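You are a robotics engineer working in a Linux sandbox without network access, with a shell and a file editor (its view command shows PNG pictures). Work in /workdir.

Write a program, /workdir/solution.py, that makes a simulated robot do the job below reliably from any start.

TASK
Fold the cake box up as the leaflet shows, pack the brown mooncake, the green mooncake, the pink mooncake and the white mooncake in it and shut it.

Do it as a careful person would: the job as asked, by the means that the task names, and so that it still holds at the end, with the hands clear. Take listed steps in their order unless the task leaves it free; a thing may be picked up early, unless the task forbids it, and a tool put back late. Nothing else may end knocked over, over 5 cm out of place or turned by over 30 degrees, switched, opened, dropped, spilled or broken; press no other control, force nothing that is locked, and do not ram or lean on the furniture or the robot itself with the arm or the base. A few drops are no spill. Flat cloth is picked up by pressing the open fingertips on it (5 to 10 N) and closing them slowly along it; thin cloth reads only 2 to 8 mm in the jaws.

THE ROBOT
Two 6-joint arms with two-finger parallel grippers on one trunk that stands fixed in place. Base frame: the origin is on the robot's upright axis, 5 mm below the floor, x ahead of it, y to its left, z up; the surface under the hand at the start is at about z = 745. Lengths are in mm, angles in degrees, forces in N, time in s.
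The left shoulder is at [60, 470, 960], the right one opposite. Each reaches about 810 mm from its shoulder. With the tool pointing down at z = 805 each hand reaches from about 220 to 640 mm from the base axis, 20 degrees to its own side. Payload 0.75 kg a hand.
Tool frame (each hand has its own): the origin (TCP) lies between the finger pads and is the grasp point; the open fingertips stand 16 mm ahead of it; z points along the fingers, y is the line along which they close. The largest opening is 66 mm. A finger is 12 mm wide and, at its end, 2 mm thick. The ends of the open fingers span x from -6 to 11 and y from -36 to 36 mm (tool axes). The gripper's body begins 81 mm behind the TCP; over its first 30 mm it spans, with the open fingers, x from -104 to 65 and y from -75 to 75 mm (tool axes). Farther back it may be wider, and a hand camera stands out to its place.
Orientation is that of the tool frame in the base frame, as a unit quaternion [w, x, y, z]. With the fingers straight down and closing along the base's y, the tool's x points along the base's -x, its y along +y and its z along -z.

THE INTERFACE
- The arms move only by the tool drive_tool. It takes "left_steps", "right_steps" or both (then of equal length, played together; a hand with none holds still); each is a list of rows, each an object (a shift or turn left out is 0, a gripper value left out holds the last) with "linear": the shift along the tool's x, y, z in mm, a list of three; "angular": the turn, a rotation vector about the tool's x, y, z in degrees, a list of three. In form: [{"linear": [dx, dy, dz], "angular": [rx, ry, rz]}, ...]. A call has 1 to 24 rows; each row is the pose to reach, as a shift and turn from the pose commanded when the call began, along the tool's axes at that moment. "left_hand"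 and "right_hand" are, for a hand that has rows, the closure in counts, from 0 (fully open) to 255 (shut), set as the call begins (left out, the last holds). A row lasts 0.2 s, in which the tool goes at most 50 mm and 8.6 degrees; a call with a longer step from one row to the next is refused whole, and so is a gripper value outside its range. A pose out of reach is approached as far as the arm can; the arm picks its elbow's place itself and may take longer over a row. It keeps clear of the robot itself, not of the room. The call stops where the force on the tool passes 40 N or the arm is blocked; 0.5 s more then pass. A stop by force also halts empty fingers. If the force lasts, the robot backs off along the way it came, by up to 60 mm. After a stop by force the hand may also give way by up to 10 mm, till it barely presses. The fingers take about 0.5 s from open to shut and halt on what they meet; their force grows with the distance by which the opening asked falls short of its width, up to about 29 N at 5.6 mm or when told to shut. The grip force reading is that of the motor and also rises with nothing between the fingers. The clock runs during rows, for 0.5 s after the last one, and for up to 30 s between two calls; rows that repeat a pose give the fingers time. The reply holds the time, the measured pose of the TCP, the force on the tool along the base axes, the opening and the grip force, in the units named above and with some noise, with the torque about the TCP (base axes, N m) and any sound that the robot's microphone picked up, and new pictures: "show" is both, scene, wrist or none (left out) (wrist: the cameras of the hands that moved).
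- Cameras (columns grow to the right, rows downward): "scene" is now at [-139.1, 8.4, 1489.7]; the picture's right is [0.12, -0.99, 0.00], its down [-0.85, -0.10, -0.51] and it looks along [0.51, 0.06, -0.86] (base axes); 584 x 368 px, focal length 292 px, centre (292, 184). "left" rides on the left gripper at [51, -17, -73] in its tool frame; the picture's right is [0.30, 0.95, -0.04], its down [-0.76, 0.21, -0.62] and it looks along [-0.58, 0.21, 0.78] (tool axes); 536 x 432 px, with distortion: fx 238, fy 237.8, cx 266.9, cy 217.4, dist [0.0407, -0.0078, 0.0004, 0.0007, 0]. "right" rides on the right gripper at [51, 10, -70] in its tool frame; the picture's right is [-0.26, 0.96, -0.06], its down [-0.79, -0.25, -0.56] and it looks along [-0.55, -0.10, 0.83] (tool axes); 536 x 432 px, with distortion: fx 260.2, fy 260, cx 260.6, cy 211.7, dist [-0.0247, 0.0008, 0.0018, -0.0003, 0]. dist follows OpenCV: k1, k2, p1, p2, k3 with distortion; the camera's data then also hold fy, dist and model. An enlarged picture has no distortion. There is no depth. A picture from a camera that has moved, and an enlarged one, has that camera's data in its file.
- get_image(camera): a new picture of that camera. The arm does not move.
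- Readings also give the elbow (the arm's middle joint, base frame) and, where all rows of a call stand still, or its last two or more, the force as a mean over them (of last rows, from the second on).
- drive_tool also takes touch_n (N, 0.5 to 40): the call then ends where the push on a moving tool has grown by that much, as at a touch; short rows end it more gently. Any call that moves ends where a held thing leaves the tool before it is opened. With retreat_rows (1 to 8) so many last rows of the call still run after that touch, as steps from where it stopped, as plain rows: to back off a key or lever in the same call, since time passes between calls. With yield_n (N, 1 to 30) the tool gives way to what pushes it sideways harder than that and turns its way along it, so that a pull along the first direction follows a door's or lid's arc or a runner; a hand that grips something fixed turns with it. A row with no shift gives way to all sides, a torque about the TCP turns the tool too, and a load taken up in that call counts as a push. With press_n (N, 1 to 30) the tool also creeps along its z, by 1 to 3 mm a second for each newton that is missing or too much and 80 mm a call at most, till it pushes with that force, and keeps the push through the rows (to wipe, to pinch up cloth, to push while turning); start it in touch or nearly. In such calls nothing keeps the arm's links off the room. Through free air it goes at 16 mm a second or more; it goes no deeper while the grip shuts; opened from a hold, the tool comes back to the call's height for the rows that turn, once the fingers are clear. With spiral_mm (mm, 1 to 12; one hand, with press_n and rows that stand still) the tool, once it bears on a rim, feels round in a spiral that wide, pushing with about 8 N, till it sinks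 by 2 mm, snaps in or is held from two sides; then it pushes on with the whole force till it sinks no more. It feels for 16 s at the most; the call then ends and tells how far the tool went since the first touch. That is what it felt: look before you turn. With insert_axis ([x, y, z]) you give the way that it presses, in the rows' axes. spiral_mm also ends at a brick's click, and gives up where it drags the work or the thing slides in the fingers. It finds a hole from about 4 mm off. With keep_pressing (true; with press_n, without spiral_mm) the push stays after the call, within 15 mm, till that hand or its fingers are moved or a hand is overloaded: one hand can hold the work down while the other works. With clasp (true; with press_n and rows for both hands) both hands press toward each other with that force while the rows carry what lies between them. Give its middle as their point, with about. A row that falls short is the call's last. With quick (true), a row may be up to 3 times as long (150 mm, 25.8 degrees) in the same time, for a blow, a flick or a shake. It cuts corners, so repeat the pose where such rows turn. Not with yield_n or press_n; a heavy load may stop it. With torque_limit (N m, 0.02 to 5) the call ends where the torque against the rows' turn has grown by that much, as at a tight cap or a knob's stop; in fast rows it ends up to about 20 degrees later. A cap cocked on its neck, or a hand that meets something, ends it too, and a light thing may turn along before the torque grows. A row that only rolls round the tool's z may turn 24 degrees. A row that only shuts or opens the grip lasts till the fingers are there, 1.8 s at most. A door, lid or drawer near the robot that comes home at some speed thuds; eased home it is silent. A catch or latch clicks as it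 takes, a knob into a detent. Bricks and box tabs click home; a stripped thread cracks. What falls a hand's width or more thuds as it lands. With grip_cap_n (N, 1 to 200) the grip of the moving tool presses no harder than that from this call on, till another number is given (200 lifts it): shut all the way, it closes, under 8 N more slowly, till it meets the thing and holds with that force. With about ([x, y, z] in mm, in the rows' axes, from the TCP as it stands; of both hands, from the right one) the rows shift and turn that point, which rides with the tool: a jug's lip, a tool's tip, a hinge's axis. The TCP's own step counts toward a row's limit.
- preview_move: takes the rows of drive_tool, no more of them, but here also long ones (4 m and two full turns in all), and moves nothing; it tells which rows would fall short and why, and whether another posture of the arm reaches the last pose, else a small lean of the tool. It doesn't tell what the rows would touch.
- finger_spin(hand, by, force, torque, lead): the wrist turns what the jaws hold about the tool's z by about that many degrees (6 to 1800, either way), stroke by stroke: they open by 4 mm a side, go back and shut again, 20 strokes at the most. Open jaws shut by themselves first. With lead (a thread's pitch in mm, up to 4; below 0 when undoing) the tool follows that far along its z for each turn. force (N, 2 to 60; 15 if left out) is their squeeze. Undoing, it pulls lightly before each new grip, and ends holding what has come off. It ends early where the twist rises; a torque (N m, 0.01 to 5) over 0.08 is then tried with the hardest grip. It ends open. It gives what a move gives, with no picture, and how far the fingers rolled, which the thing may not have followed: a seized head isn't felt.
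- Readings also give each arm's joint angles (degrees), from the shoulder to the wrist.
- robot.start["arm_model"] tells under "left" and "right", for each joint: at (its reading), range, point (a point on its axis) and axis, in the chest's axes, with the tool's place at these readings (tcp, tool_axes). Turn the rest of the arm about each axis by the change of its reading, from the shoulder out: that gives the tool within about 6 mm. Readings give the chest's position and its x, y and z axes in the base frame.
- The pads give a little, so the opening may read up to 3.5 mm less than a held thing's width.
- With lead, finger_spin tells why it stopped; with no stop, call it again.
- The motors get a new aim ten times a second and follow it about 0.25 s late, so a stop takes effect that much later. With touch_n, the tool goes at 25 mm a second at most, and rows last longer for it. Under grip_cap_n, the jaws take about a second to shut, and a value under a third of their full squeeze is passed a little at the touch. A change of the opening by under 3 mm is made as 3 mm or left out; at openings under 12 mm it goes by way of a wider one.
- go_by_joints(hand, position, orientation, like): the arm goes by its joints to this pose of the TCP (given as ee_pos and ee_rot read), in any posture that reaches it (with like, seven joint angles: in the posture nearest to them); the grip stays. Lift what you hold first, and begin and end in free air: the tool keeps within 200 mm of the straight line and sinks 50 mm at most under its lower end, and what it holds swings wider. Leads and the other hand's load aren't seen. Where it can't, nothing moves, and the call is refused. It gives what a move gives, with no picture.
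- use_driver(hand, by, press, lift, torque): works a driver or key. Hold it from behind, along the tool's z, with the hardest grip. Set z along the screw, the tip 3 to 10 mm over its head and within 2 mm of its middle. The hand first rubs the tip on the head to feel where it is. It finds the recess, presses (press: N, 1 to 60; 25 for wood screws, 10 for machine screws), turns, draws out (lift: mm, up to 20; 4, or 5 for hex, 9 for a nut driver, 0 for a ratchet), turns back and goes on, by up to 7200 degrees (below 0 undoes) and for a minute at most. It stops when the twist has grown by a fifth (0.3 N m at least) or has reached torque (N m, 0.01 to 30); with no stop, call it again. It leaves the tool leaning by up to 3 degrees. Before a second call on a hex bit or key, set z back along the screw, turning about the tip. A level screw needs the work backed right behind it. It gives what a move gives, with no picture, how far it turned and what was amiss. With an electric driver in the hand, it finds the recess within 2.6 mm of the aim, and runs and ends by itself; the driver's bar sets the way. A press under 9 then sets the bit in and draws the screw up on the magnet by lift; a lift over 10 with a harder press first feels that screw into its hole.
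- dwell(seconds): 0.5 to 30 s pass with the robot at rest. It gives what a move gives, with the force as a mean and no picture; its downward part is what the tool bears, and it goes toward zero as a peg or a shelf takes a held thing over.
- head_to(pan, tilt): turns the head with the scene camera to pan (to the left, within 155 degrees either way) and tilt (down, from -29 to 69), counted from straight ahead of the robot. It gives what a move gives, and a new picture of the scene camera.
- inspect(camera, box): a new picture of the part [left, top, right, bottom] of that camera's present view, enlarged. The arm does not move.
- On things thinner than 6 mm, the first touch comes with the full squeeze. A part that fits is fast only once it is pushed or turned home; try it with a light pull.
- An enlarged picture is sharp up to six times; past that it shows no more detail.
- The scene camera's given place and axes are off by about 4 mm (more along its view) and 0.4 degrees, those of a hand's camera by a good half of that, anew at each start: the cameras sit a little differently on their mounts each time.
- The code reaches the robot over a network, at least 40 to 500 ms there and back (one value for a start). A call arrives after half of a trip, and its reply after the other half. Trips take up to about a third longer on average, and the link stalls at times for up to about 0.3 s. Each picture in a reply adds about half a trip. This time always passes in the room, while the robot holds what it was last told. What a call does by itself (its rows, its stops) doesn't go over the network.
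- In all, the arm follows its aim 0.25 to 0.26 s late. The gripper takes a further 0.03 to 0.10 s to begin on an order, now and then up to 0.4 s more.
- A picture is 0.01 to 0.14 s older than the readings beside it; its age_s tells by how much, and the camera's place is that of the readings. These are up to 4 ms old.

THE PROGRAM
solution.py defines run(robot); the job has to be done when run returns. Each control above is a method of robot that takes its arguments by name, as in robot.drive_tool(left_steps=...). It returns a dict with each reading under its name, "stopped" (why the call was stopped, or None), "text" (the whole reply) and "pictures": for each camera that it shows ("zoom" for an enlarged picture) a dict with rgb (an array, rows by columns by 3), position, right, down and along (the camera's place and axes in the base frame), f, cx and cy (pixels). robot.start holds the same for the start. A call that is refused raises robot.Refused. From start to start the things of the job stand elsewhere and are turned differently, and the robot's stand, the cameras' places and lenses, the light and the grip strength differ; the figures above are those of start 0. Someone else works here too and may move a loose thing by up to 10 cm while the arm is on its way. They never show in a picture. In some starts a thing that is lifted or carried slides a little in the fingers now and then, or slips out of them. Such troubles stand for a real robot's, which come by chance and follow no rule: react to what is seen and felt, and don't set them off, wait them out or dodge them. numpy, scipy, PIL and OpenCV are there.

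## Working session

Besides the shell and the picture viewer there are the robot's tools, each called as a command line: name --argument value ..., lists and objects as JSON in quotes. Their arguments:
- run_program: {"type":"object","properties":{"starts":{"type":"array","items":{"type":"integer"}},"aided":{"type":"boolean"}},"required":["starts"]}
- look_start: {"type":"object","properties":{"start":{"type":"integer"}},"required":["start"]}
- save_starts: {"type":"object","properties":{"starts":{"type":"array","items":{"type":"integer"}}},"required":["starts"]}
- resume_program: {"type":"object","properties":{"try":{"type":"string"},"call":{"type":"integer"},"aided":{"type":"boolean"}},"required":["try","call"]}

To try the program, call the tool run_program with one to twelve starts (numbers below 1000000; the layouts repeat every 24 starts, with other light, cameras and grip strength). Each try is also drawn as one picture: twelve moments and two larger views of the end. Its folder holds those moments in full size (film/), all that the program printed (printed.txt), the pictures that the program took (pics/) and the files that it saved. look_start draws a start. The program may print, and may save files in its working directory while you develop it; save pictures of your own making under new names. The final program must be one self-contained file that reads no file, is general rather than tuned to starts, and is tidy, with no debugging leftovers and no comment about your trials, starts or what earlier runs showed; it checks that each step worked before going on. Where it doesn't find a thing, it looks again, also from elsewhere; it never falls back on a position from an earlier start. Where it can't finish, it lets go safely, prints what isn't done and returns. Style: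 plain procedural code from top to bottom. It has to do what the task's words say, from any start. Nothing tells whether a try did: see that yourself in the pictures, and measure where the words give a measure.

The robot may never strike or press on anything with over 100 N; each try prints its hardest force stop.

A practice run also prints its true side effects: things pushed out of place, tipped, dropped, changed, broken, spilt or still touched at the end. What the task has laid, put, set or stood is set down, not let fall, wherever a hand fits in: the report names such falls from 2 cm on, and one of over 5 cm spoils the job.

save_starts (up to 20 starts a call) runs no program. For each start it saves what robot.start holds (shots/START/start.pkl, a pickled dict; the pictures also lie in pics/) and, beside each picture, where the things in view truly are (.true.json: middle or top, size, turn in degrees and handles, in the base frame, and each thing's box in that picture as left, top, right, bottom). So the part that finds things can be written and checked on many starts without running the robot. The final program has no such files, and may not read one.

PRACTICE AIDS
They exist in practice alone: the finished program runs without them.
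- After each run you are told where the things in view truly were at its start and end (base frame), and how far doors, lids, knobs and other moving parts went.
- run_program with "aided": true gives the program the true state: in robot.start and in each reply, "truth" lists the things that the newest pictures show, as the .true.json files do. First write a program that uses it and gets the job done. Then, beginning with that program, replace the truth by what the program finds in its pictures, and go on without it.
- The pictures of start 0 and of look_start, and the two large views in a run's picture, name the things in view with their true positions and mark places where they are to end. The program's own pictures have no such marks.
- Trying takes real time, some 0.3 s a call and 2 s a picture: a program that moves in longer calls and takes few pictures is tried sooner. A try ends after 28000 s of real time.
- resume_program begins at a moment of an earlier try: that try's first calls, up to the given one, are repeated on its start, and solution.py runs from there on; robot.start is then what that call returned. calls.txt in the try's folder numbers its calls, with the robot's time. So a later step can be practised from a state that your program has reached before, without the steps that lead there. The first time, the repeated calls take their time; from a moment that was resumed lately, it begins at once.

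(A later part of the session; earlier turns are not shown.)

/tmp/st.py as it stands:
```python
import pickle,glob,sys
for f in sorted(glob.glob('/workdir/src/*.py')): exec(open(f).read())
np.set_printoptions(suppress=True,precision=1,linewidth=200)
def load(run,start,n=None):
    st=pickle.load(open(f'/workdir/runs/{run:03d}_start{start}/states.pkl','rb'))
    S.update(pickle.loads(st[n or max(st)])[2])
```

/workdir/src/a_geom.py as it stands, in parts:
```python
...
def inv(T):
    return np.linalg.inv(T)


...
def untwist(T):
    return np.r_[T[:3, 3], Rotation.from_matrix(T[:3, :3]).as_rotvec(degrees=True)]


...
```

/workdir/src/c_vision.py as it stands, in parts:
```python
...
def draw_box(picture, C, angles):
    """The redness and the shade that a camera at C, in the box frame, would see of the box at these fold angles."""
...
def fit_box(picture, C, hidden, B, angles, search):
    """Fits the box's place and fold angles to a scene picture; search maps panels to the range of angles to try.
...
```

```bash
cd /workdir && cat src/f_fold.py src/g_run.py
```

```text
# ---------------------------------------------------------------- placing the box

def pin_pose(hand, x, y, tilt, roll=0):
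    """The shut fingertips resting on a flat part of the card."""
    R = tool(facing(hand, (x, y, 0)), tilt, roll)
    return pose(R, [x, y, np.abs(R[2, :2]) @ (6, 2) - 1])


def pin(hand, T, press=14):
    """Holds the card down with the fingertips."""
    rise(hand)
    swing(hand, shift(90 * Z) @ T, gap=0)
    move(hand, shift(6 * Z) @ T, mm=20)
    move(hand, T, mm=2, press=2)
    move(hand, T, press=press)


def plan_stations():
    """Chooses where the box is to lie: with its far side within the left hand's reach, and midway between the arms."""
    x = max(385, *(table_edge(450, y, -X)[0] + 105 for y in (0, 300)))
    y = max(-20, table_edge(x, 150, -Y)[1] + 180)
    z = S["box"][2, 3]
    S["stations"] = {"left": level(max(x, 400), 170 + 1.8 * max(x - 400, 0), z, 0), "middle": level(x, y, z, 0)}


def slide_box(holds, D):
    """Slides the box under the fingertips by a motion in its own frame."""
    for hand, T in holds.items():
        pin(hand, T, 4)
    ways = {hand: [pose(T[:3, :3], at(between(np.eye(4), D, u), T[:3, 3])) for u in np.linspace(0, 1, 6)[1:]]
            for hand, T in holds.items()}
    forces = {hand: 2 * unit((ways[hand][-1] - T)[:3, 3]) - 5 * Z for hand, T in holds.items()}
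    move_both(ways, None, forces, mm=10)
    move_both({hand: [here(hand)] for hand in holds})
    S["box"] = S["box"] @ D
    for hand in holds:
        rise(hand)


def move_box(station):
    """Brings the box to a station: with both hands where they reach it, else trailing behind the left one."""
    for _ in range(6):
        D = inv(S["box"]) @ S["stations"][station]
        D[2, 3] = 0
        if np.all(apart(np.eye(4), D) < (10, 4)):
            return
        spots = [(0, -10)] if S["angles"]["front wall"] else [(0, -160), (-60, -160), (60, -160)]
        for (x, y), tilt in product(spots, (0, 15, 28)):
            holds = {"left": pin_pose("left", 0, 225, 0), "right": pin_pose("right", x, y, tilt)}
            ends = [S["box"] @ pose(holds["right"][:3, :3], at(U, (x, y, 0))) for U in (np.eye(4), D)]
            if all(reachable("right", T) and inside(S["table"], T[:3, 3]) > 10 for T in ends):
                break
        else:
            pull = at(D, 55 * Y) - 55 * Y
            if np.linalg.norm(pull) < 10 and station != "middle":
                return
            holds, D = {"left": pin_pose("left", *(55 * Y + (35, 60, 0) * unit(pull))[:2], 15)}, shift(pull)
        attempt(HANDS, slide_box, holds, D)
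        park(*HANDS)
        look()
    raise RuntimeError("the box doesn't slide to its place")


def keep_at(station):
    """Brings the box back if it has slid away from its station."""
    if np.any(apart(S["box"], S["stations"][station]) > (28, 14)):
        clear_lane(station)
        move_box(station)


def lay_out():
    """Finds the work, calibrates arms and cameras on the flat blank, and brings that within reach of both hands."""
    find_blank()
    if not any(calibrate(45) for _ in range(3)):
        raise RuntimeError("the hands' cameras don't make out the blank")
    survey()
    plan_stations()
    clear_lane("left", "middle")
    move_box("left")
    calibrate(15)


# ---------------------------------------------------------------- folding

def straddling(hand, name):
    """Poses with one fingertip on the card inside a crease and the other beyond it, the hand rolled about the crease."""
    crease, out = PANELS[name]["crease"] * (1, 1, 0), PANELS[name]["out"]
    R = astride(hand, crease, out)

    def place(roll, inset, gap, z=-1):
        M = rot(np.cross(out, Z), roll)
        return pose(M @ R, crease - inset * out + (z + 1.7 * sin(max(roll, 0))) * Z + M @ out * gap / 2)
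    return place


def firmness(hand, name):
    """The share of a press that is needed at this crease; near the shoulder, the joints' friction does the rest."""
    return np.clip(span(hand, at(S["box"], PANELS[name]["crease"])) / 520, .75, 1)


def land(hand, place, roll, inset, gap, margin, press):
    rise(hand)
    swing(hand, place(roll, inset - margin, gap, 80), gap=gap, grip_cap_n=200)
    move(hand, place(roll, inset - margin, gap, 20), place(roll, inset, gap, 5), mm=20)
    move(hand, place(roll, inset, gap), mm=2, press=1)
    move(hand, place(roll, inset, gap), press=press)


def lift_panel(hand, name, width):
    """Catches a lying panel's edge with the outer finger and rolls the hand, so that the crease gives."""
    place, flat, wide = straddling(hand, name), S["angles"][name] < 10, min(66, width + 10)
    firm = firmness(hand, name)
    land(hand, place, -2.2 * flat, 6, wide, 0 if flat else 2, (16 if flat else 12) * firm)
    for _ in range(5):
        gap = opening(hand)
        while gap > 0 and opening(hand) < gap + 3:
            gap = max(gap - 9, 0)
            move(hand, place(-2.2 * flat, 6, gap + 4), gap=gap, press=(16 if flat else 12) * firm, grip_cap_n=10)
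        gap = opening(hand)
        tops = [a for a in range(26, 43 if gap > 12 else 36) if readings_for(hand, place(a, 6, gap))[1] < 67.5]
        top = max(tops, default=25)
        way = [place(a, 6, gap) for a in (-1, 0, 1.5, *np.linspace(3.5, top, 7))]
        move(hand, *way, gap=gap - 14, press=(16 if flat else 14) * firm, deg=3.3, rest=7)
        given, gap, flat = opening(hand) < max(gap - 11, 12), opening(hand), False
        move(hand, place(top, 6, gap + 8), gap=gap + 5, press=2)
        move(hand, place(top, 6, min(wide, gap + 16)), gap=min(wide, gap + 12), press=2)
        gap = min(wide, gap + 20)
        move(hand, *(place(a, 6, gap) for a in np.linspace(top, 0, 7)[1:]), gap=gap, press=2, deg=8.3)
        if given:
            break
    move(hand, place(0, 6, gap, 4))
    move(hand, place(0, 6, gap, 90), gap=66, mm=20)


def overfold_panel(hand, name, width, top):
    """Closes the jaws on a raised panel till it is folded well past upright; it springs back part of the way."""
    place, inset = straddling(hand, name), min(50, 65 - width * cos(S["angles"][name]))
    firm = firmness(hand, name)
    land(hand, place, 0, inset, 66, 14, 12 * firm)
    for gap in np.r_[np.arange(57, inset + 8, -9), inset + 8]:
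        move(hand, place(3, inset, gap), gap=gap, press=14 * firm)
    move(hand, *(place(a, inset, gap) for a in np.linspace(3, 35, 8)[1:]), press=15 * firm, deg=5)
    least = (1.5 + inset * sin(top) + 2.3 * cos(top)) / sin(top - 32) - 1.5
    for gap in np.linspace(gap, least, int(gap - least) // 6 + 2)[1:]:
        move(hand, place(35, inset, gap + 1.5), gap=gap, press=16 * firm)
    move(hand, place(32, inset, opening(hand)), press=16 * firm, rest=10)
    for gap in np.linspace(opening(hand), inset + 12, 6):
        move(hand, place(32, inset, gap + 3), gap=gap, press=3)
    move(hand, *(place(a, inset, gap, 3) for a in (24, 16, 8, 0)), place(0, inset, gap, 90), deg=8.3)


def fold_up(name, width, least, most, station):
    """Folds a panel with the left hand till it stays at least so far up."""
    top = 148
    for _ in range(10):
        keep_at(station)
        if S["angles"][name] < 48:
            attempt(["left"], lift_panel, "left", name, width)
            angles, ears = (0, 76), (-4, 4)
        elif attempt(["left"], overfold_panel, "left", name, width, top):
            angles, ears, top = (74, most), (-32, 4), min(top + 4, 164)
        else:
            angles, ears = (44, most), (-32, 4)
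        park("left")
        look({name: angles} | {ear: ears for ear in PANELS if PANELS[ear]["parent"] == name})
        if S["angles"][name] > least:
            return
    raise RuntimeError(f"the {name} doesn't stay up")


def fold_sides():
    for name in ("left side", "right side"):
        fold_up(name, 51.5, 81, 92, "left")


def turn_ear(hand, name, top):
    """Grips an ear from above and swings it in, well past square."""
    corner = PANELS[name]["crease"] * (1, 1, 0)
    sx, sy = np.sign(corner[:2])
    corner = corner + 40 * sx * cos(S["angles"][PANELS[name]["parent"]]) * X
    R = astride(hand, corner, rot(Z, 70 * sx * sy) @ X)

    def place(angle, up=0):
        p = corner + rot(Z, angle * sx * sy) @ Y * 38 * sy + (33 + up + 2 * sin(angle)) * Z
        return leaned(hand, pose(rot(Z, np.clip(angle - 70, -78, 80) * sx * sy) @ R, p))
    start = S["angles"][name]
    rise(hand)
    swing(hand, place(start, 50), gap=24)
    move(hand, place(start), mm=15)
    move(hand, gap=0, grip_cap_n=12, rest=2)
    move(hand, *map(place, np.linspace(start, top, 24)), deg=8, rest=15)
    move(hand, *map(place, np.linspace(top, 95, 9)), gap=12, deg=8)
    move(hand, place(95, 60), gap=24, mm=15)


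def fold_ears():
    clear_lane("middle")
    move_box("middle")
    for hand, other, end, hold in (("right", "left", " front ear", (20, 180, 10)),
                                   ("left", "right", " back ear", (20, -165, 5))):
        pin(other, pin_pose(other, *hold))
        for name in ("left" + end, "right" + end):
            for top in (148, 158, 165, 165):
                attempt([hand], turn_ear, hand, name, top)
                park(hand)
                look({name: (-24, 112), PANELS[name]["parent"]: (76, 92)})
                if S["angles"][name] > 78:
                    break
            else:
                raise RuntimeError(f"the {name} doesn't stay in")
        park(other)


def wall_grip(out, z, roll, gap):
    """The right hand astride the front wall, its outer fingertip so far outside and above the crease."""
    crease, M = PANELS["front wall"]["crease"] + 22 * X, rot(X, roll)
    return pose(M @ astride("right", crease, Y), crease - out * Y + z * Z + M @ Y * gap / 2)


def roll_front():
    """Raises the front wall with the right hand's outer finger, and draws the inner wall over the ears with the other."""
    pin("left", pin_pose("left", -15, 25, 15, -130))
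    swing("right", wall_grip(105, 70, 50, 66), gap=66, grip_cap_n=200)
    move("right", wall_grip(100, 8, 50, 66), mm=20)
    move("right", wall_grip(75, 1.5, 50, 66), wall_grip(52, 1, 50, 66), mm=5)
    arc = [wall_grip(r * cos(a) + 1.5 * sin(a), r * sin(a), roll, 66)
           for a, r, roll in ((10, 49, 50), (25, 47, 50), (45, 46, 50), (60, 44, 52), (75, 41, 54), (90, 37, 55))]
    move_both({"right": arc}, None, {"right": 4 * Y + Z}, mm=6, rest=2)
    move_both({"right": [wall_grip(1.5, 30, 55, 66)]}, None, {"right": Y}, mm=4)
    for out, z, roll, gap in ((2, 32, 52, 52), (3, 32, 45, 48), (5, 30, 30, 46), (6, 27, 15, 42),
                              (6, 24, 8, 35), (5, 22, 5, 28), (3, 20, 2, 19), (2, 20, 0, 11)):
        move("right", wall_grip(out, z, roll, gap), gap=gap, press=3 * (gap < 50), mm=5, deg=4)
    rise("left")
    if here("right")[2, 3] > 30 or opening("right") > 16:
        raise RuntimeError("the inner wall didn't come down")
    T = pose(rot(-X, 5) @ rot(Y, -25) @ tool(-90, 0), [-65, -71, 53])
    swing("left", pose(here("left")[:3, :3], [-60, 120, 120]))
    swing("left", pose(T[:3, :3], [-80, 220, 120]))
    look({"front wall": (88, 92), "wall top": (50, 62), "inner wall": (112, 128)})
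    swing("left", shift([-20, 0, 38]) @ T)
    move("left", shift(10 * Z) @ T, mm=15)
    for press in (22, 25, 28):
        move("left", T, mm=3, press=3)
        move("right", wall_grip(2, 22, 0, 11), gap=11, mm=4)
        move("right", gap=0, grip_cap_n=7, rest=3)
        move("left", T, press=14)
        move("left", T, press=press, rest=3)
        move("right", shift(-6 * Z) @ here("right"), mm=2, press=12, rest=5)
        move("right", here("right"))
        move("right", gap=18, rest=5)
        move("right", wall_grip(5, 24, 0, 18), mm=6)
        if S["clicks"]:
            break
    move("left", shift(10 * Z) @ T, mm=15)
    move("left", shift([-15, 40, 25]) @ T, shift([-15, 150, 60]) @ T)
    move("right", gap=30, rest=1)


def fold_front():
    """Raises the front wall and rolls its top over till both tabs click."""
    clear_lane("middle")
    S["clicks"] = 0
    for _ in range(5):
        if S["angles"]["wall top"] + S["angles"]["inner wall"] < 45:
            attempt(["right"], lift_panel, "right", "wall top", 56)
            park("right")
            look({"wall top": (0, 32), "inner wall": (0, 64)})
            continue
        attempt(HANDS, roll_front)
        park(*HANDS)
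        if S["clicks"]:
            S["angles"].update({"left side": 89.4, "right side": 89.4, "left front ear": 90, "right front ear": 90,
                                "front wall": 89.5, "wall top": 84, "inner wall": 95})
            look()
            return
        look({"front wall": (0, 92), "wall top": (24, 60), "inner wall": (36, 100)})
    raise RuntimeError("the tabs didn't click")


def fold_lid_edges():
    for name in ("left wing", "right wing"):
        fold_up(name, 43.2, 86, 100, "middle")
    fold_up("lid flap", 42, 45, 100, "middle")
    move_box("middle")


# ---------------------------------------------------------------- the lid

def brace():
    """Sets the right hand's fingers over the front wall, to keep the box from sliding or tipping."""
    T = pose(rot(X, 55) @ astride("right", [30, -78, 50], Y), [30, -78, 52])
    swing("right", shift([0, -25, 48]) @ T, gap=11, grip_cap_n=200)
    move("right", shift(-15 * Y) @ T, shift(-Y) @ T, mm=10)
    move("right", shift(5 * Y) @ T, mm=2)
    move("right", shift(5 * Y - 5 * Z) @ T, mm=2, press=8)


def unbrace():
    T = here("right")
    move("right", shift([0, -5, 8]) @ T, shift([0, -60, 40]) @ T, mm=10)


def on_lid(name, back, lid, flap=0):
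    """The frame at the crease of the lid or its flap, with y along the panel, at these fold angles."""
    return folded(name, {"back wall": back, "lid": lid, "lid flap": flap}) @ shift(PANELS[name]["crease"])


def lift_lid():
    """Lifts the lid by its flap, far enough that it stays off the table."""
    R = rot(X, -88) @ astride("left", [0, 270, 20], Y)

    def place(angle, up=0):
        return on_lid("lid flap", .62 * angle, .38 * angle, S["angles"]["lid flap"]) @ pose(R, [0, 22 + up, 0])
    swing("left", place(0, 50), gap=20)
    move("left", place(0), mm=15)
    move("left", gap=0, grip_cap_n=15, rest=2)
    move("left", *map(place, np.linspace(0, 57, 11)[1:]), rest=10)
    move("left", *map(place, np.linspace(57, 20, 8)[1:]))
    move("left", gap=24, grip_cap_n=200, rest=2)
    move("left", place(20, 50))


def behind_lid(back, lid, along, off):
    return pose(tool(-75, 50), at(on_lid("lid", back, lid), [-20, along, -1.5 - off]))


def push_lid():
    """Pushes the lid from behind, ever nearer to its crease, till the back wall is upright."""
    steps = [(0, 0, 185, 22), (0, 0, 125, 14), (38, 15, 110, 10), (48, 20, 75, 5), (58, 22, 45, 4), (72, 20, 25, 3),
             (89, 12, 20, 3)]
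    way = [behind_lid(max(back, S["angles"]["back wall"]), max(lid, S["angles"]["lid"]), along, off)
           for back, lid, along, off in steps]
    swing("left", pose(way[0][:3, :3], [-20, 330, 190]), gap=0)
    move("left", *way[:2], mm=15)
    move_both({"left": way[2:], "right": [inv(S["box"]) @ S["aim"]["right"]]}, None,
              {"left": -3 * Y, "right": 3 * Y - 8 * Z}, mm=8)


def bend_back_wall():
    brace()
    if S["angles"]["back wall"] + S["angles"]["lid"] < 9:
        lift_lid()
        look({"back wall": (0, 32), "lid": (-8, 24)})
    if S["angles"]["back wall"] + S["angles"]["lid"] > 7:
        push_lid()
        wait(2)
        move("left", behind_lid(68, 8, 50, 4), behind_lid(42, 0, 100, 10), behind_lid(42, 0, 175, 30), mm=8)
    unbrace()


def raise_back_wall():
    gather_cakes()
    for _ in range(3):
        attempt(HANDS, bend_back_wall)
        park(*HANDS)
        look({"back wall": (0, 92), "lid": (-8, 40)})
        if S["angles"]["back wall"] > 28:
            return
    raise RuntimeError("the back wall doesn't stay up")


def tuck_lid():
    """Brings the lid over, bends its flap in between the right hand's fingers and presses it home."""
    brace()
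    push_lid()
    move("left", behind_lid(89, 30, 38, 0), behind_lid(89, 45, 55, 0), behind_lid(89, 60, 70, 1), mm=6, press=2)
    unbrace()
    look({"back wall": (86, 92), "lid": (44, 68), "lid flap": (44, 84)})
    R = astride("right", [20, -70, 50], Y)

    def place(back, lid, flap, roll=None):
        """One fingertip on the lid and the other on its flap, and the opening for that."""
        a, b = at(on_lid("lid", back, lid), [20, 122, -2]), at(on_lid("lid flap", back, lid, flap), [20, 23, -1.5])
        gap, M = np.linalg.norm(a - b), rot(X, bearing(*(a - b)[1:]) if roll is None else roll)
        return pose(M @ R, a - M @ Y * gap / 2), gap
    back, lid, flap = (S["angles"][name] for name in ("back wall", "lid", "lid flap"))
    T, gap = place(back, lid, flap)
    swing("right", shift([0, -60, 30]) @ T, gap=gap)
    move("right", shift(30 * Z) @ T, place(back, lid + 2, flap + 5)[0], mm=8)
    stop = pose(tool(-75, 45), [20, 83, 40])
    way = [here("left")[:3, 3] + (0, 25, 10), (10, 100, 80), (20, 95, 40)]
    move("left", *(pose(stop[:3, :3], p) for p in way), mm=20)
    move("left", stop, mm=4)
    for back, lid, flap in ((89, 63, 75), (88, 64, 90), (88, 66, 106), (88, 70, 108), (88, 74, 108), (88, 78, 106)):
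        T, gap = place(back, lid, flap)
        force = (flap - 55) / 40 * Y
        move_both({"left": [stop], "right": [T]}, {"right": gap}, {"left": -force, "right": force - Z / 2}, mm=4, deg=4)
    move("right", *(place(back, lid, flap, roll)[0] for roll in (30, 15, 0)), press=.5, deg=5)
    T = place(90, 90, flap, -5)[0]
    move("right", T, mm=5, press=1)
    move("right", T, press=10, rest=15)
    rise("right")
    move("left", shift([-20, 47, 60]) @ stop)


def shut_lid():
    for _ in range(4):
        done = attempt(HANDS, tuck_lid)
        S["angles"].update({"back wall": 89, "lid": 92} if done else {"back wall": 45, "lid": 45})
        park(*HANDS)
        wait(3)
        look({"back wall": (20, 92), "lid": (0, 100), "lid flap": (40, 96)})
        if S["angles"]["back wall"] + S["angles"]["lid"] > 177:
            return
    raise RuntimeError("the lid doesn't stay shut")


# ---------------------------------------------------------------- the job

STEPS = [
    ("laying out the blank", lay_out),
    ("folding up the sides", fold_sides),
    ("turning in the ears", fold_ears),
    ("rolling the front wall", fold_front),
    ("folding up the lid's wings and flap", fold_lid_edges),
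    ("raising the back wall", raise_back_wall),
    ("packing the mooncakes", pack_cakes),
    ("shutting the lid", shut_lid),
]


def begin(robot):
    S.update(robot=robot, reply=robot.start, command={}, aim={}, push={}, adrift=set(), clicks=0, views=[], places=[],
             errors={"left": np.zeros(18), "right": np.zeros(18), "scene": np.zeros(6)},
             box=level(0, 0, 745, 0), angles={name: 0 for name in PANELS if name != "floor"},
             table=np.zeros((0, 2)), cakes={}, tipped={}, loose=set())
    S["mount"] = {hand: inv(read_pose(hand)) @ stated_pose(robot.start["pictures"][hand]) for hand in HANDS}
    for hand in HANDS:
        jump(hand, aside(hand))


def run(robot):
    done = 0
    try:
        begin(robot)
        for _, step in STEPS:
            step()
            done += 1
        print("The box is folded, packed and shut.")
    except (RuntimeError, robot.Refused) as trouble:
        print(f"Stopped: {trouble}. Not done: {', '.join(name for name, _ in STEPS[done:])}.")
        for hand in HANDS:
            with suppress(RuntimeError, robot.Refused):
                let_go(hand)
                park(hand)
```

```bash
cd /workdir && cat tools/b.py tools/ed.py dev/harness.py tools/r.sh; cat /tmp/w4.py; ls runs | tail -20
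```

```text
"""b.py final | b.py [spy=a,b] [last=N] [from=RUN:START:CALL] [x=file]"""
import sys,glob,pickle
src=''.join(open(f).read() for f in sorted(glob.glob('/workdir/src/*.py')))
a=dict(x.split('=') for x in sys.argv[1:] if '=' in x)
if 'final' not in sys.argv:
    src+=open('/workdir/dev/harness.py').read()
    if 'spy' in a: src+=f"\nCFG['spy']={a['spy'].split(',')}\n"
    if 'last' in a: src+=f"\nCFG['last']={a['last']}\n"
    if 'eye' in a: src+=f"\nCFG['eye']={a['eye']}\n"
    if 'from' in a:
        r,s,c=a['from'].split(':')
        src+=f"\nCFG['state']={pickle.load(open(f'/workdir/runs/{int(r):03d}_start{s}/states.pkl','rb'))[int(c)]!r}\n"
    if 'x' in a: src+=open('/workdir/dev/'+a['x']+'.py').read()
compile(src,'solution.py','exec')
open('/workdir/solution.py','w').write(src)
print(len(src.split('\n')),'lines')
import glob
def sub(a,b,count=1):
    hits=[(f,open(f).read()) for f in sorted(glob.glob('/workdir/src/*.py'))+['/workdir/dev/harness.py']]
    n=sum(s.count(a) for f,s in hits)
    assert n==count or (count is None and n), (n,a)
    for f,s in hits:
        if a in s: open(f,'w').write(s.replace(a,b))
def fn(name,text):
    import re
    for f in sorted(glob.glob('/workdir/src/*.py')):
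        s=open(f).read()
        m=re.search(r'^def %s\(.*?(?=\n\n\n|\n?\Z)'%name,s,re.S|re.M)
        if m:
            if text: s=s[:m.start()]+text.strip('\n')+s[m.end():]
            else: s=s[:m.start()-3]+s[m.end():]
            open(f,'w').write(s);return
    assert 0,name


# ================================================================ development harness
import pickle, sys, time, traceback
np.set_printoptions(suppress=True, precision=1, linewidth=200)
SHORT = {'left side': 'LS', 'right side': 'RS', 'left front ear': 'LF', 'right front ear': 'RF', 'left back ear': 'LB', 'right back ear': 'RB', 'front wall': 'FW', 'wall top': 'WT',
         'inner wall': 'IW', 'back wall': 'BW', 'lid': 'LID', 'left wing': 'LW', 'right wing': 'RW', 'lid flap': 'FL'}
H = {'n': 0, 'truth': {}, 'states': {}, 't0': time.time(), 'looks': []}
CFG = dict(spy=(), first=0, last=99, state=None)


def say(*a):
    with open('report.txt', 'a') as f:
        print(*a, file=f)


def fmt(v, n=0):
    return ','.join(f'{x:.{n}f}' for x in v)


def felt(h):
    q = read_joints(h)
    e = q - joints_for(h, H['cmd'][h])
    e = e - np.clip(e, *slack(h, q))
    J = np.stack([np.radians(give(h, q, f)) * STIFFNESS for f in np.eye(3)], 1)
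    w = np.array([.15, 2.5, 1.5, .3, .15, 1])
    return np.linalg.lstsq(J / w[:, None], np.radians(e) * STIFFNESS / w, rcond=None)[0] @ S['box'][:3, :3]


def stack():
    f, out = sys._getframe(1), []
    while f:
        out.append((f.f_code.co_name, f.f_lineno))
        f = f.f_back
    return out


def where():
    skip = {'where', 'move', 'move_both', 'h_move_both', 'h_look', 'swing', 'drive', 'call', 'look', 'zoom', 'rise', 'jump', 'wait', 'stack'}
    return next(f'{n}:{l}' for n, l in stack() if n not in skip)


class Proxy:
    def __init__(self, robot):
        self.robot, self.start, self.Refused = robot, robot.start, robot.Refused

    def __getattr__(self, name):
        def call(**kw):
            try:
                r = getattr(self.robot, name)(**kw)
            except self.Refused as e:
                say(H['n'], '!! REFUSED', where(), name, e)
                raise
            H['n'] += 1
            for t in r.get('truth') or []:
                H['truth'][t['name'].replace('cake box ', '').replace('lid wing', 'wing')] = dict(t, n=H['n'])
            odd = [l for l in r['text'].split('\n') if 'heard' in l or 'out of reach' in l]
            if r.get('stopped') or odd:
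                say(H['n'], '!!', where(), (r.get('stopped') or '')[:110], *[o[:150] for o in odd])
            return r
        return call


def true_angles():
    T = H['truth']
    return ' '.join(f"{v}{T[k]['now']:.0f}" for k, v in SHORT.items() if k in T and T[k]['n'] >= H['n'] - 2 and abs(T[k]['now']) > .5)


def true_box():
    b = H['truth'].get('cake box')
    if not b or b['n'] != H['n']:
        return ''
    return f"box {fmt(at(inv(S['box']), b['centre']))} y{b['yaw'] - heading(S['box']):.0f} t{b['tilt']}"


_move_both, _look, _survey, _attempt, _calibrate, _plan = move_both, look, survey, attempt, calibrate, plan_stations


def h_move_both(ways, gaps=None, *a, **k):
    _move_both(ways, gaps, *a, **k)
    H['cmd'] = S['command']
    low = [h for h in HANDS if (h in ways or h in (gaps or {})) and (here(h)[2, 3] < 75 or any(n in CFG['spy'] for n, _ in stack()))]
    if not low:
        return
    s = f"{H['n']} . {where()}"
    for h in low:
        p = here(h)[:3, 3]
        s += f" | {h[0]} {fmt(p, 1)} e {fmt(p - (inv(S['box']) @ S['aim'][h])[:3, 3], 1)} g{opening(h):.0f}/{S['reply'][h + '_grip_force']:.0f} F {fmt(felt(h))}"
        if np.linalg.norm(S['reply'][h + '_force']) > 22:
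            s += f" R {fmt(S['reply'][h + '_force'])}"
    if any(n in CFG['spy'] for n, _ in stack()):
        zoom(at(S['box'], CFG.get('eye', 1.1 * np.r_[box_points(S['angles']), [[110, 0, 80], [-110, 0, 0]]])))
        s += ' | ' + true_angles() + ' ' + true_box()
    say(s)


def h_look(search=None):
    before = (S['box'], dict(S['angles']))
    try:
        p = _look(search)
    except RuntimeError:
        say(H['n'], '!! look failed', S['misfit'], true_angles(), true_box())
        raise
    T = H['truth']
    s = ' '.join(f"{v}{S['angles'][k]:.0f}" + (f"({T[k]['now']:.0f})" if k in T and T[k]['n'] >= H['n'] - 2 and abs(T[k]['now'] - S['angles'][k]) > 2.5 else '')
                 for k, v in SHORT.items() if S['angles'][k] or (k in T and abs(T[k]['now']) > 2.5))
    say(f"{H['n']} L {where()} t{S['reply']['t']:.0f} at {fmt(S['box'][:2, 3])},{heading(S['box']):.0f} m{S['misfit']:.2f} {s} | {true_box()}")
    C = camera('scene', None, S['errors'])
    H['looks'].append(dict(n=H['n'], pic={k: v for k, v in p.items()}, C=C, hidden=np.packbits(hiding(p, C)), q={h: read_joints(h) for h in HANDS}, cakes=dict(S['cakes']), before=before, search=search, box=S['box'], angles=dict(S['angles']), truth=dict(T)))
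    return p


def h_survey(*a):
    _survey(*a)
    T = H['truth']
    say(f"{H['n']} S", ' '.join(f"{k} {fmt(p[:2])}" + (f"({fmt(p[:2] - T[k + ' mooncake']['centre'][:2])})" + f"TILT{T[k + ' mooncake']['tilt']:.0f}" * (T[k + ' mooncake']['tilt'] > 3) if k + ' mooncake' in T else '') + ('n' + fmt(S['tipped'][k], 1) if k in S['tipped'] else '') + '*' * (k in S['loose']) for k, p in S['cakes'].items()))


def h_attempt(hands, skill, *a):
    def wrapped(*a):
        try:
            return skill(*a)
        except RuntimeError as e:
            say(H['n'], '!! attempt failed', skill.__name__, str(e)[:80])
            raise
    return _attempt(hands, wrapped, *a)


def h_calibrate(reach):
    ok = _calibrate(reach)
    b = H['truth'].get('cake box')
    say(H['n'], 'C', ok, [sum(v[0] == n for v in S['views']) for n in ('left', 'right', 'scene')], *(fmt(S['errors'][h][:6], 1) for h in HANDS), f"z {S['box'][2, 3]:.1f}", b and b['centre'][2] + 1.5)
    return ok


def h_plan():
    _plan()
    say(H['n'], 'P', *(f'{k} {fmt(T[:2, 3])}' for k, T in S['stations'].items()))


_ff = find_flowers


def find_flowers(picture, C, xs, ys):
    r = _ff(picture, C, xs, ys)
    if not r and ys[0] - xs[0] < 100 or any(s < .33 for s, _ in r):
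        say(H['n'], 'K', round(ys[0] - xs[0]), *(f'{s:.2f}@{fmt(p[:2])}' for s, p in r))
    return r


move_both, look, survey, attempt, calibrate, plan_stations = h_move_both, h_look, h_survey, h_attempt, h_calibrate, h_plan


def checkpoint(k):
    keep = {a: b for a, b in S.items() if a not in ('robot', 'reply', 'scene', 'bare')}
    keep['scene'] = {a: b for a, b in S['scene'].items() if a != 'rgb'}
    H['states'][H['n']] = pickle.dumps((k, H['n'], keep))
    pickle.dump(H['states'], open('states.pkl', 'wb'))
    say(f"{H['n']} == step {k} t{S['reply']['t']:.0f} real {time.time() - H['t0']:.0f}")


def run(robot):
    proxy, first = Proxy(robot), 0
    try:
        if CFG['state']:
            first, H['n'], keep = pickle.loads(CFG['state'])
            S.update(keep, robot=proxy)
            S.setdefault('tipped', {}); S.setdefault('loose', set())
            S['scene']['rgb'] = np.zeros((368, 584, 3), np.uint8)
            wait(.5)
        else:
            begin(proxy)
        for k, (name, step) in enumerate(STEPS):
            if first <= k <= CFG['last']:
                globals()[step.__name__]()
                checkpoint(k + 1)
        print('done')
    except Exception as e:
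        print('FAILED', H['n'], repr(e)[:150])
        say(H['n'], '!! FAILED', traceback.format_exc() if not isinstance(e, RuntimeError) else e)
    pickle.dump(H['looks'], open('looks.pkl', 'wb'))
# r.sh RUN START FROM TO [pattern]
cd /workdir; awk -v a=$3 -v b=$4 '$1>=a && $1<=b' runs/$(printf %03d $1)_start$2/report.txt | grep -E "${5:-.}" | sed -E "s/(${DROP:-LF|RF})-?[0-9]+(\([0-9-]+\))? //g; s/ [a-z_]+:([0-9]+)/ \1/" | cut -c1-${W:-175}
exec(open('/tmp/st.py').read())
D=pickle.load(open('runs/060_start3/tumble.pkl','rb'))
load(58,3,660)
ims=[]
for d in D[::2]:
    S['box']=d['box'];C=d['C']
    tone=map_table(d['wide'],C)
    im=np.uint8(np.clip(np.exp(tone)*150,0,255))[...,::-1].copy()
    for k,(p,t,n) in d['near'].items():
        log=[]
        def zoom(ps):
            q=ps[0]
            for pic in [p]+d['wide']:
                uv=pixels(pic,C,q)
                if np.all(uv>(60 if pic is p else 0)) and np.all(uv<np.array(pic['rgb'].shape[1::-1])-(60 if pic is p else 0)): return pic
            return p
        f0=fit_cake
        def fit_cake(pic,C,q):
            r=f0(pic,C,q);log.append(f"{r[0]:.2f}{'*' if np.linalg.norm(r[1]-t['centre'])<10 else ''}")
            cv2.circle(im,(int((q[0]-150)/2),int((q[1]+560)/2)),4,(255,0,0),-1)
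            return r
        S['cakes']={kk:np.array(v[1]['centre']) for kk,v in d['near'].items() if kk!=k};S['tipped']={}
        seek_tumbled(k,tone,C)
        fit_cake=f0
        print(k,log, k in S['cakes'] and (S['cakes'][k]-t['centre']).round())
    ims.append(im)
cv2.imwrite('/tmp/a.png',np.hstack(ims))
064_start0
064_start10
064_start11
064_start19
064_start3
064_start5
064_start7
064_start8
065_start12
065_start14
065_start15
065_start16
065_start17
065_start18
065_start2
065_start20
065_start21
065_start22
065_start23
065_start32
```

```bash
cd /workdir && grep -n " == " runs/065_start14/report.txt; DROP='xx' W=230 sh tools/r.sh 065 14 430 500
```

```text
69:153 == step 1 t319 real 456
193:297 == step 2 t560 real 857
240:387 == step 3 t760 real 1157
```

```bash
cd /workdir && DROP='xx' W=200 sh tools/r.sh 65 14 405 480
```

```text
405 . 1291 | r 2.1,-155.0,0.1 e 2.1,-0.5,1.1 g65/0 F -1,-1,7
406 . 1281 | r 1.8,-152.2,-0.0 e 1.8,-0.5,1.0 g56/0 F 1,-0,10
407 . 1281 | r 1.9,-148.3,-0.2 e 1.9,-1.2,0.8 g47/0 F 1,0,9
408 . 1281 | r 1.9,-145.4,0.0 e 1.9,-2.7,1.0 g42/2 F 1,-0,9
409 . 1286 | r 1.6,-134.5,10.3 e 1.6,2.7,-4.0 g28/0 F 2,2,7
410 . 1288 | r 1.6,-135.9,12.1 e 1.6,-1.1,0.0 g32/0 F 1,1,2
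411 . 1289 | r 1.7,-138.3,14.6 e 1.7,-0.5,-0.2 g40/0 F 1,1,4
412 . 1291 | r 2.2,-147.0,-0.0 e 2.2,-1.6,1.0 g47/0 F -1,-1,6
413 . 1294 | r -0.0,-144.5,4.7 e -0.0,0.9,0.7 g48/0 F 0,-0,-0
417 L 1430 t813 at 390,-9,-2 m0.01 LS84 RS79 LF83 RF83 LB84 RB84 WT-3(0) IW48(44) | box -5,-2,-2 y-0 t0
419 . 1267 | r 0.7,-154.0,4.5 e 0.7,0.5,0.8 g66/0 F -1,-1,4
420 . 1268 | r 1.1,-154.1,-1.4 e 1.1,0.4,0.9 g66/0 F -0,-0,3
421 . 1269 | r 1.2,-154.1,-1.5 e 1.2,0.3,0.8 g66/0 F 0,0,15
422 . 1281 | r 0.8,-151.5,-1.5 e 0.8,0.3,0.7 g58/3 F 0,0,14
423 . 1281 | r 1.0,-147.7,-1.2 e 1.0,-0.4,0.8 g50/0 F 1,0,12
424 . 1281 | r 0.7,-142.9,-1.1 e 0.7,-0.1,0.7 g39/1 F 1,0,13
425 . 1281 | r 0.8,-139.4,-0.6 e 0.8,-1.2,1.0 g32/1 F 0,0,13
426 . 1281 | r 0.8,-135.5,-0.4 e 0.8,-1.7,1.1 g24/1 F 1,0,12
427 . 1286 | r 0.9,-128.5,3.7 e 0.9,1.9,-4.4 g8/0 F 2,2,11 R -10,-14,22
428 . 1288 | r 0.7,-128.3,5.5 e 0.7,-0.9,-0.0 g13/0 F -0,-0,1
429 . 1289 | r 1.2,-130.0,7.6 e 1.2,0.5,-0.6 g20/0 F 1,0,2
430 . 1291 | r 2.8,-135.7,-0.0 e 2.8,-0.2,1.0 g28/0 F -1,-1,7
431 . 1294 | r -0.4,-134.3,4.6 e -0.4,1.2,0.6 g28/0 F -0,-0,1
435 L 1430 t844 at 392,-2,-2 m0.01 LS84 RS79 LF83 RF83 LB84 RB84 WT18(8) IW51(60) | box -5,-2,-2 y-0 t0
437 . 1176 | l -14.1,26.8,6.5 e 0.9,1.8,0.1 g0/0 F -0,0,1
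438 . 1177 | l -14.6,27.3,1.1 e 0.4,2.3,0.7 g0/0 F -0,1,4
439 . 1178 | l -14.1,26.8,0.7 e 0.9,1.8,0.3 g0/0 F 1,-1,12
441 . 1387 | r 21.2,-156.3,32.1 e -0.8,-0.9,0.3 g66/0 F -2,-2,-2
442 . 1388 | r 23.6,-111.9,24.1 e 1.6,-4.5,-0.7 g66/0 F -2,-4,-1
444 . 1392 | r 21.0,-57.4,55.4 e -1.0,1.8,-0.1 g66/0 F 1,1,-1
445 . 1395 | r 22.6,-62.8,50.8 e 0.6,-0.2,-0.2 g52/0 F 2,3,1
446 . 1395 | r 22.2,-64.4,41.4 e 0.2,-1.8,-6.1 g49/2 F 0,0,1
447 . 1395 | r 22.2,-61.7,41.4 e 0.2,-0.0,1.4 g46/1 F 1,1,6
448 . 1395 | r 22.1,-61.5,31.5 e 0.1,0.8,0.6 g43/2 F 1,2,3
449 . 1395 | r 20.6,-62.1,27.0 e -1.4,3.2,2.0 g36/2 F 1,1,5
450 . 1395 | r 19.8,-60.7,25.9 e -2.2,6.9,4.2 g29/2 F 1,2,3
451 !! 1395 stopped in row 3 (right hand): the held thing left the tool; the commanded pose is now the measured one
452 !! 1395 stopped in row 1 (right hand): the held thing left the tool; the commanded pose is now the measured one
453 . 1395 | r 19.2,-64.5,21.1 e -2.8,5.6,2.2 g19/2 F -0,1,4
454 . 1395 | r 19.2,-67.3,18.8 e -2.8,5.8,0.3 g12/6 F -0,2,1
455 !! 1396 stopped in row 4 (right hand): the held thing left the tool; the commanded pose is now the measured one
459 !! 1401 stopped in row 3 (right hand): the held thing left the tool; the commanded pose is now the measured one
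461 L 1402 t893 at 396,-8,-2 m0.02 LS84(88) RS79(88) LF83(90) RF83(90) LB84 RB84 FW92 WT53 IW133(121) | box -6,-1,-2 y-1 t0
462 !! 1403 stopped in row 10 (right hand): the held thing left the tool; the commanded pose is now the measured one
464 . 1404 | l -66.0,-68.2,65.5 e -1.0,2.8,2.5 g0/0 F 1,-1,-1
465 . 1406 | l -66.4,-66.0,53.1 e -1.4,5.0,0.1 g0/0 F -0,1,3
466 . 1407 | r 16.0,-73.2,12.6 e -6.0,-0.1,-7.9 g11/2 F -2,-0,-3
467 . 1408 | r 17.0,-74.0,13.7 e -5.0,-0.9,-6.8 g9/7 F -1,-0,-3
468 . 1409 | l -65.4,-65.9,53.0 e -0.4,5.1,-0.0 g0/0 F 0,0,14
469 . 1410 | l -65.5,-65.6,52.0 e -0.5,5.4,-1.0 g0/0 F -0,1,23 R 2,-3,22
470 . 1411 | r 16.1,-75.2,0.3 e -1.0,-1.4,-7.4 g9/7 F 0,0,7
471 . 1412 | r 16.1,-75.2,0.2 e -0.0,0.1,-0.1 g9/7 F 0,0,1
472 . 1413 | r 16.0,-76.2,0.2 e -0.1,-1.0,-0.1 g18/0 F -0,-0,1
473 . 1414 | r 18.1,-73.5,19.6 e -3.9,-0.9,-2.9 g18/2 F -1,-1,-1
474 . 1406 | l -67.7,-58.1,31.1 e -2.7,12.9,-21.9 g0/0 F 0,-1,-3
475 . 1407 | r 22.1,-74.6,19.4 e 0.1,-1.5,-1.1 g10/2 F -0,-0,-0
476 . 1408 | r 20.4,-76.0,18.9 e -1.6,-2.9,-1.6 g9/12 F -0,-1,1
477 . 1409 | l -70.1,-55.0,27.8 e -5.1,16.0,-25.2 g0/0 F 1,-1,3
478 . 1410 | l -71.1,-51.0,23.7 e -6.1,20.0,-29.3 g0/0 F 1,-1,12
479 . 1411 | r 12.4,-77.8,0.8 e -5.5,-4.2,-12.0 g9/13 F 0,0,3
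480 . 1412 | r 12.4,-77.8,0.7 e -0.0,-0.0,-0.1 g9/14 F 0,0,0
```

```bash
cd /workdir && for r in 064_start0 064_start10 064_start11 064_start19 064_start3 064_start5 064_start7 064_start8 065_start16 065_start17 065_start18; do echo $r; grep -A12 "L roll_front" runs/$r/report.txt | grep -v "left the tool" | sed -E 's/ [a-z_]+:([0-9]+)//; s/(LS|RS|LF|RF|LB|RB)-?[0-9]+(\([0-9-]+\))? //g' | cut -c1-100 | sed -n '1,9p'; done
```

```text
064_start0
554 L t1105 at 450,-2,-1 m0.03 FW92 WT52 IW129(121) | box 1,-2,-1 y-0 t0
556 . | l -65.1,-69.3,62.0 e -0.1,1.7,-1.0 g0/22 F 0,-0,-1
557 . | l -65.8,-68.5,56.0 e -0.8,2.5,3.0 g0/22 F -1,2,4
558 . | r 17.5,-72.8,19.2 e -4.5,0.3,-1.3 g12/4 F -0,1,-4
559 . | r 17.7,-73.3,19.0 e -4.3,-0.2,-1.5 g10/6 F -0,0,-3
560 . | l -64.8,-68.5,55.4 e 0.2,2.5,2.4 g0/23 F -0,1,16 R 4,-9,20
561 !!  heard: click, click
561 . | l -64.8,-67.4,53.2 e 0.2,3.6,0.2 g0/22 F -0,1,24 R 6,-12,25
562 . | r 14.6,-75.0,2.2 e -3.9,-1.3,-10.7 g9/5 F 1,1,3
064_start10
442 L t926 at 426,1,-2 m0.09 FW91 WT45(55) IW130(120) | box 1,5,0 y-0 t0
444 . | l -63.9,-70.2,61.1 e 1.1,0.8,-1.9 g0/20 F 0,-0,-1
445 . | l -64.5,-69.1,56.2 e 0.5,1.9,3.2 g0/20 F -0,1,3
446 . | r 15.9,-73.0,14.5 e -6.1,0.1,-6.0 g12/3 F -1,1,-4
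447 . | r 16.6,-72.5,14.9 e -5.4,0.6,-5.6 g9/6 F -1,1,-3
448 . | l -63.2,-69.1,55.7 e 1.8,1.9,2.7 g0/20 F -1,2,19
449 . | l -63.4,-68.2,54.4 e 1.6,2.8,1.4 g0/20 F -1,2,26 R 0,4,26
450 !!  heard: click, click
450 . | r 14.3,-73.6,0.8 e -2.7,-1.4,-8.1 g9/6 F 0,1,7
064_start11
489 L t1080 at 411,-13,-2 m0.06 FW91 WT52 IW127(121) | box 3,4,-2 y-0 t0
491 . | l -65.5,-68.1,62.1 e -0.5,2.9,-0.9 g0/24 F 1,-2,-4
492 . | l -66.1,-68.9,55.8 e -1.1,2.1,2.8 g0/24 F -1,1,3
493 . | r 17.6,-75.5,12.8 e -4.4,-2.4,-7.7 g12/3 F -1,-1,-3
494 . | r 18.0,-76.3,13.0 e -4.0,-3.2,-7.5 g9/5 F -1,-1,-3
495 . | l -65.1,-68.8,55.6 e -0.1,2.2,2.6 g0/24 F -1,2,17
496 !!  heard: click, click
496 . | l -65.0,-67.9,53.3 e -0.0,3.1,0.3 g0/24 F -1,2,24 R -2,8,25
497 . | r 16.2,-77.9,0.6 e -2.3,-1.6,-6.2 g9/6 F 0,0,7
064_start19
439 L t1023 at 388,-10,-2 m0.08 FW91 WT63(55) IW126(120) | box 2,-2,-0 y-0 t0
441 . | l -64.6,-70.1,62.2 e 0.4,0.9,-0.8 g0/0 F -0,1,1
442 . | l -65.4,-69.8,56.4 e -0.4,1.2,3.4 g0/0 F -1,3,6
443 . | r 20.0,-74.7,14.4 e -2.0,-1.6,-6.1 g12/4 F -0,0,-3
444 . | r 20.2,-75.6,15.2 e -1.8,-2.5,-5.3 g10/5 F -0,-0,-3
445 . | l -65.2,-70.3,55.7 e -0.2,0.7,2.7 g0/0 F -1,2,17
446 . | l -65.2,-69.6,53.9 e -0.2,1.4,0.9 g0/0 F -1,2,25 R 0,-4,26
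447 !!  heard: click, click
447 . | r 19.6,-76.4,1.8 e -0.8,-0.8,-7.4 g9/6 F 1,1,5
064_start3
483 L t1072 at 392,-15,1 m0.09 FW92 WT53 IW129(120) | box -5,3,-2 y-0 t0
485 . | l -64.8,-71.3,61.7 e 0.2,-0.3,-1.3 g0/20 F -0,0,-1
486 . | l -65.0,-70.3,54.2 e -0.0,0.7,1.2 g0/19 F -1,2,4
487 . | r 19.7,-74.2,15.9 e -2.3,-1.1,-4.6 g12/3 F -0,0,-3
488 . | r 19.9,-74.4,15.9 e -2.1,-1.3,-4.6 g10/6 F 0,0,-3
489 . | l -64.5,-70.1,53.8 e 0.5,0.9,0.8 g0/19 F -0,1,17
490 !!  heard: click, click
490 . | l -64.0,-69.1,51.9 e 1.0,1.9,-1.1 g0/19 F 0,-0,24 R 4,-11,26
491 . | r 18.5,-75.4,2.4 e -1.4,-0.7,-7.6 g9/6 F 1,1,7
064_start5
472 L t953 at 397,1,-0 m0.05 FW92 WT52 IW129(121) | box 1,-0,-2 y-1 t0
474 . | l -64.9,-70.9,61.9 e 0.1,0.1,-1.1 g0/0 F 0,-0,-3
475 . | l -64.9,-72.1,57.6 e 0.1,-1.1,4.6 g0/0 F -0,1,6
476 . | r 20.7,-74.0,18.8 e -1.3,-0.9,-1.7 g12/4 F -0,-0,-1
477 . | r 20.8,-74.4,19.9 e -1.2,-1.3,-0.6 g10/5 F -0,-0,-1
478 . | l -64.6,-70.5,56.9 e 0.4,0.5,3.9 g0/0 F -1,2,19
479 . | l -64.6,-70.4,56.7 e 0.4,0.6,3.7 g0/0 F -1,3,27 R 1,-3,28
480 !!  heard: click, click
480 . | r 21.6,-74.2,12.0 e 0.6,0.2,-2.0 g9/12 F 0,0,11
064_start7
455 L t886 at 394,-10,-2 m0.09 FW92 WT47(55) IW133(120) | box 1,3,-2 y-0 t0
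457 . | l -64.3,-70.9,62.9 e 0.7,0.1,-0.1 g0/22 F -0,0,-1
458 . | l -65.2,-70.3,55.5 e -0.2,0.7,2.5 g0/23 F -1,2,5
459 . | r 21.3,-73.1,16.5 e -0.7,-0.0,-4.0 g12/3 F -1,-1,0
460 . | r 21.3,-74.4,16.9 e -0.7,-1.3,-3.6 g10/6 F -1,-1,1
461 . | l -65.0,-70.4,54.8 e 0.0,0.6,1.8 g0/23 F -1,2,17
462 . | l -64.9,-70.3,54.6 e 0.1,0.7,1.6 g0/22 F -1,2,25 R -1,4,25
463 !!  heard: click, click
463 . | r 21.9,-74.4,13.9 e 0.5,0.1,3.2 g9/19 F -1,-1,14
064_start8
526 L t1001 at 390,-4,-1 m0.02 FW92 WT67(55) IW121 | box -1,1,-2 y-0 t0
528 . | l -65.2,-70.4,61.9 e -0.2,0.6,-1.1 g0/0 F -0,0,-1
529 . | l -65.7,-71.0,56.5 e -0.7,-0.0,3.5 g0/0 F -1,1,4
530 . | r 17.5,-74.7,13.0 e -4.5,-1.6,-7.5 g12/3 F -0,0,-3
531 . | r 18.0,-75.3,13.6 e -4.0,-2.2,-6.9 g9/6 F 0,1,-3
532 . | l -65.5,-71.2,55.6 e -0.5,-0.2,2.6 g0/0 F -0,0,15
533 . | l -65.5,-70.2,54.1 e -0.5,0.8,1.1 g0/0 F -0,0,23 R 1,-7,23
534 !!  heard: click, click
534 . | r 17.3,-75.9,0.1 e -0.8,-0.5,-7.4 g9/6 F 2,2,4
065_start16
430 L t855 at 388,-3,-2 m0.03 FW91 WT51(55) IW133(120) | box 1,2,-2 y0 t0
432 . | l -66.1,-70.1,60.9 e -1.1,0.9,-2.1 g0/25 F -0,-0,-1
433 . | l -66.2,-71.3,56.2 e -1.2,-0.3,3.2 g0/24 F -1,1,4
434 . | r 22.2,-75.9,17.0 e 0.2,-2.8,-3.5 g12/2 F 0,-0,-2
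435 . | r 22.3,-76.4,17.3 e 0.3,-3.3,-3.2 g9/7 F -0,-0,-2
436 . | l -65.1,-71.5,55.9 e -0.1,-0.5,2.9 g0/24 F -0,0,15 R 1,-8,22
437 . | l -65.1,-70.3,54.6 e -0.1,0.7,1.6 g0/24 F -0,0,23 R -3,8,25
438 !!  heard: click, click
438 . | r 21.4,-77.1,4.6 e -0.9,-0.6,-6.9 g9/7 F 1,1,6
065_start17
446 L t939 at 387,-10,-3 m0.10 FW91 WT61(55) IW128(120) | box -4,0,-1 y0 t0
448 . | l -63.6,-70.2,60.7 e 1.4,0.8,-2.3 g0/0 F -0,0,-3
449 . | l -63.8,-70.6,56.2 e 1.2,0.4,3.2 g0/0 F -1,2,6
451 . | r 19.8,-73.4,15.8 e -2.2,-0.3,-4.7 g11/3 F -1,-1,-2
452 . | r 20.2,-72.9,15.9 e -1.8,0.2,-4.6 g9/7 F -1,-1,-3
453 . | l -62.8,-70.3,55.5 e 2.2,0.7,2.5 g0/0 F -1,1,20
454 !!  heard: click, click
454 . | l -62.8,-69.1,53.7 e 2.2,1.9,0.7 g0/0 F -0,1,27 R 0,5,27
455 . | r 19.7,-73.0,0.9 e -0.5,-1.2,-9.2 g9/6 F 0,0,8
065_start18
441 L t939 at 388,-3,-1 m0.05 FW91 WT58(53) IW129(120) | box -0,2,-2 y0 t0
443 . | l -65.7,-69.0,61.3 e -0.7,2.0,-1.7 g0/16 F 0,-0,-4
444 . | l -66.1,-69.7,55.6 e -1.1,1.3,2.6 g0/16 F -0,0,2
445 . | r 20.5,-73.1,19.1 e -1.5,-0.0,-1.4 g12/3 F 0,1,-3
446 . | r 20.9,-73.5,19.1 e -1.1,-0.4,-1.4 g9/7 F 0,1,-2
447 . | l -65.4,-69.7,54.8 e -0.4,1.3,1.8 g0/16 F -0,1,15
448 . | l -65.3,-69.1,54.3 e -0.3,1.9,1.3 g0/16 F -0,1,23 R -0,-2,24
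449 !!  heard: click, click
449 . | r 20.9,-73.7,9.1 e -0.2,-0.1,-4.2 g9/8 F 2,2,5
```

```bash
cd /workdir && ls runs/065_start14/pics | tail -30; cat /tmp/st.py
```

```text
553_zoom.json
553_zoom.png
554_scene.json
554_scene.png
555_zoom.json
555_zoom.png
556_scene.json
556_scene.png
557_zoom.json
557_zoom.png
558_scene.json
558_scene.png
559_zoom.json
559_zoom.png
589_zoom.json
589_zoom.png
590_zoom.json
590_zoom.png
612_zoom.json
612_zoom.png
642_zoom.json
642_zoom.png
643_zoom.json
643_zoom.png
700_zoom.json
700_zoom.png
701_scene.json
701_scene.png
702_zoom.json
702_zoom.png
import pickle,glob,sys
for f in sorted(glob.glob('/workdir/src/*.py')): exec(open(f).read())
np.set_printoptions(suppress=True,precision=1,linewidth=200)
def load(run,start,n=None):
    st=pickle.load(open(f'/workdir/runs/{run:03d}_start{start}/states.pkl','rb'))
    S.update(pickle.loads(st[n or max(st)])[2])
```

```bash
cd /workdir && cat > /tmp/l1.py <<'E'
exec(open('/tmp/st.py').read())
ims=[]
for r,n in (('065_start17',446),('064_start10',442),('064_start3',483),('065_start14',461)):
    L=[l for l in pickle.load(open(f'runs/{r}/looks.pkl','rb')) if l['n']==n][0]
    p=L['pic'];h=np.unpackbits(L['hidden'])[:p['rgb'][...,0].size].reshape(p['rgb'].shape[:2])>0
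    ang=L['before'][1]|{k:np.mean(v) for k,v in L['search'].items()}
    B,a,m=fit_box(p,L['C'],h,L['before'][0],ang,L['search'])
    ang2=ang|{'left side':88,'right side':88,'left front ear':90,'right front ear':90,'front wall':91,'wall top':55,'inner wall':120}
    B2,a2,m2=fit_box(p,L['C'],h,L['before'][0],ang2,{})
    print(r,m,m2,untwist(inv(B)@B2))
    d=draw_box(p,inv(B2)@L['C'],a2)[...,0]
    im=p['rgb'][...,::-1].copy(); im[h]=im[h]*.6+(80,0,0)
    im[cv2.Canny(np.uint8(d*255),50,100)>0]=(0,255,0)
    ims.append(cv2.resize(im,(584,368)))
cv2.imwrite('/tmp/a.png',np.vstack([np.hstack(ims[:2]),np.hstack(ims[2:])]))
E
python3 /tmp/l1.py
```

```text
065_start17 0.101383306 0.07931313 [0.2 0.6 0.  0.  0.  0. ]
064_start10 0.17758432 0.15994678 [0.9 0.1 0.  0.  0.  0.2]
064_start3 0.1927292 0.17634049 [ 0.1 -0.   0.   0.   0.  -0.1]
065_start14 0.0209916 0.0047140117 [-0.1  0.7  0.   0.   0.  -0.1]
```

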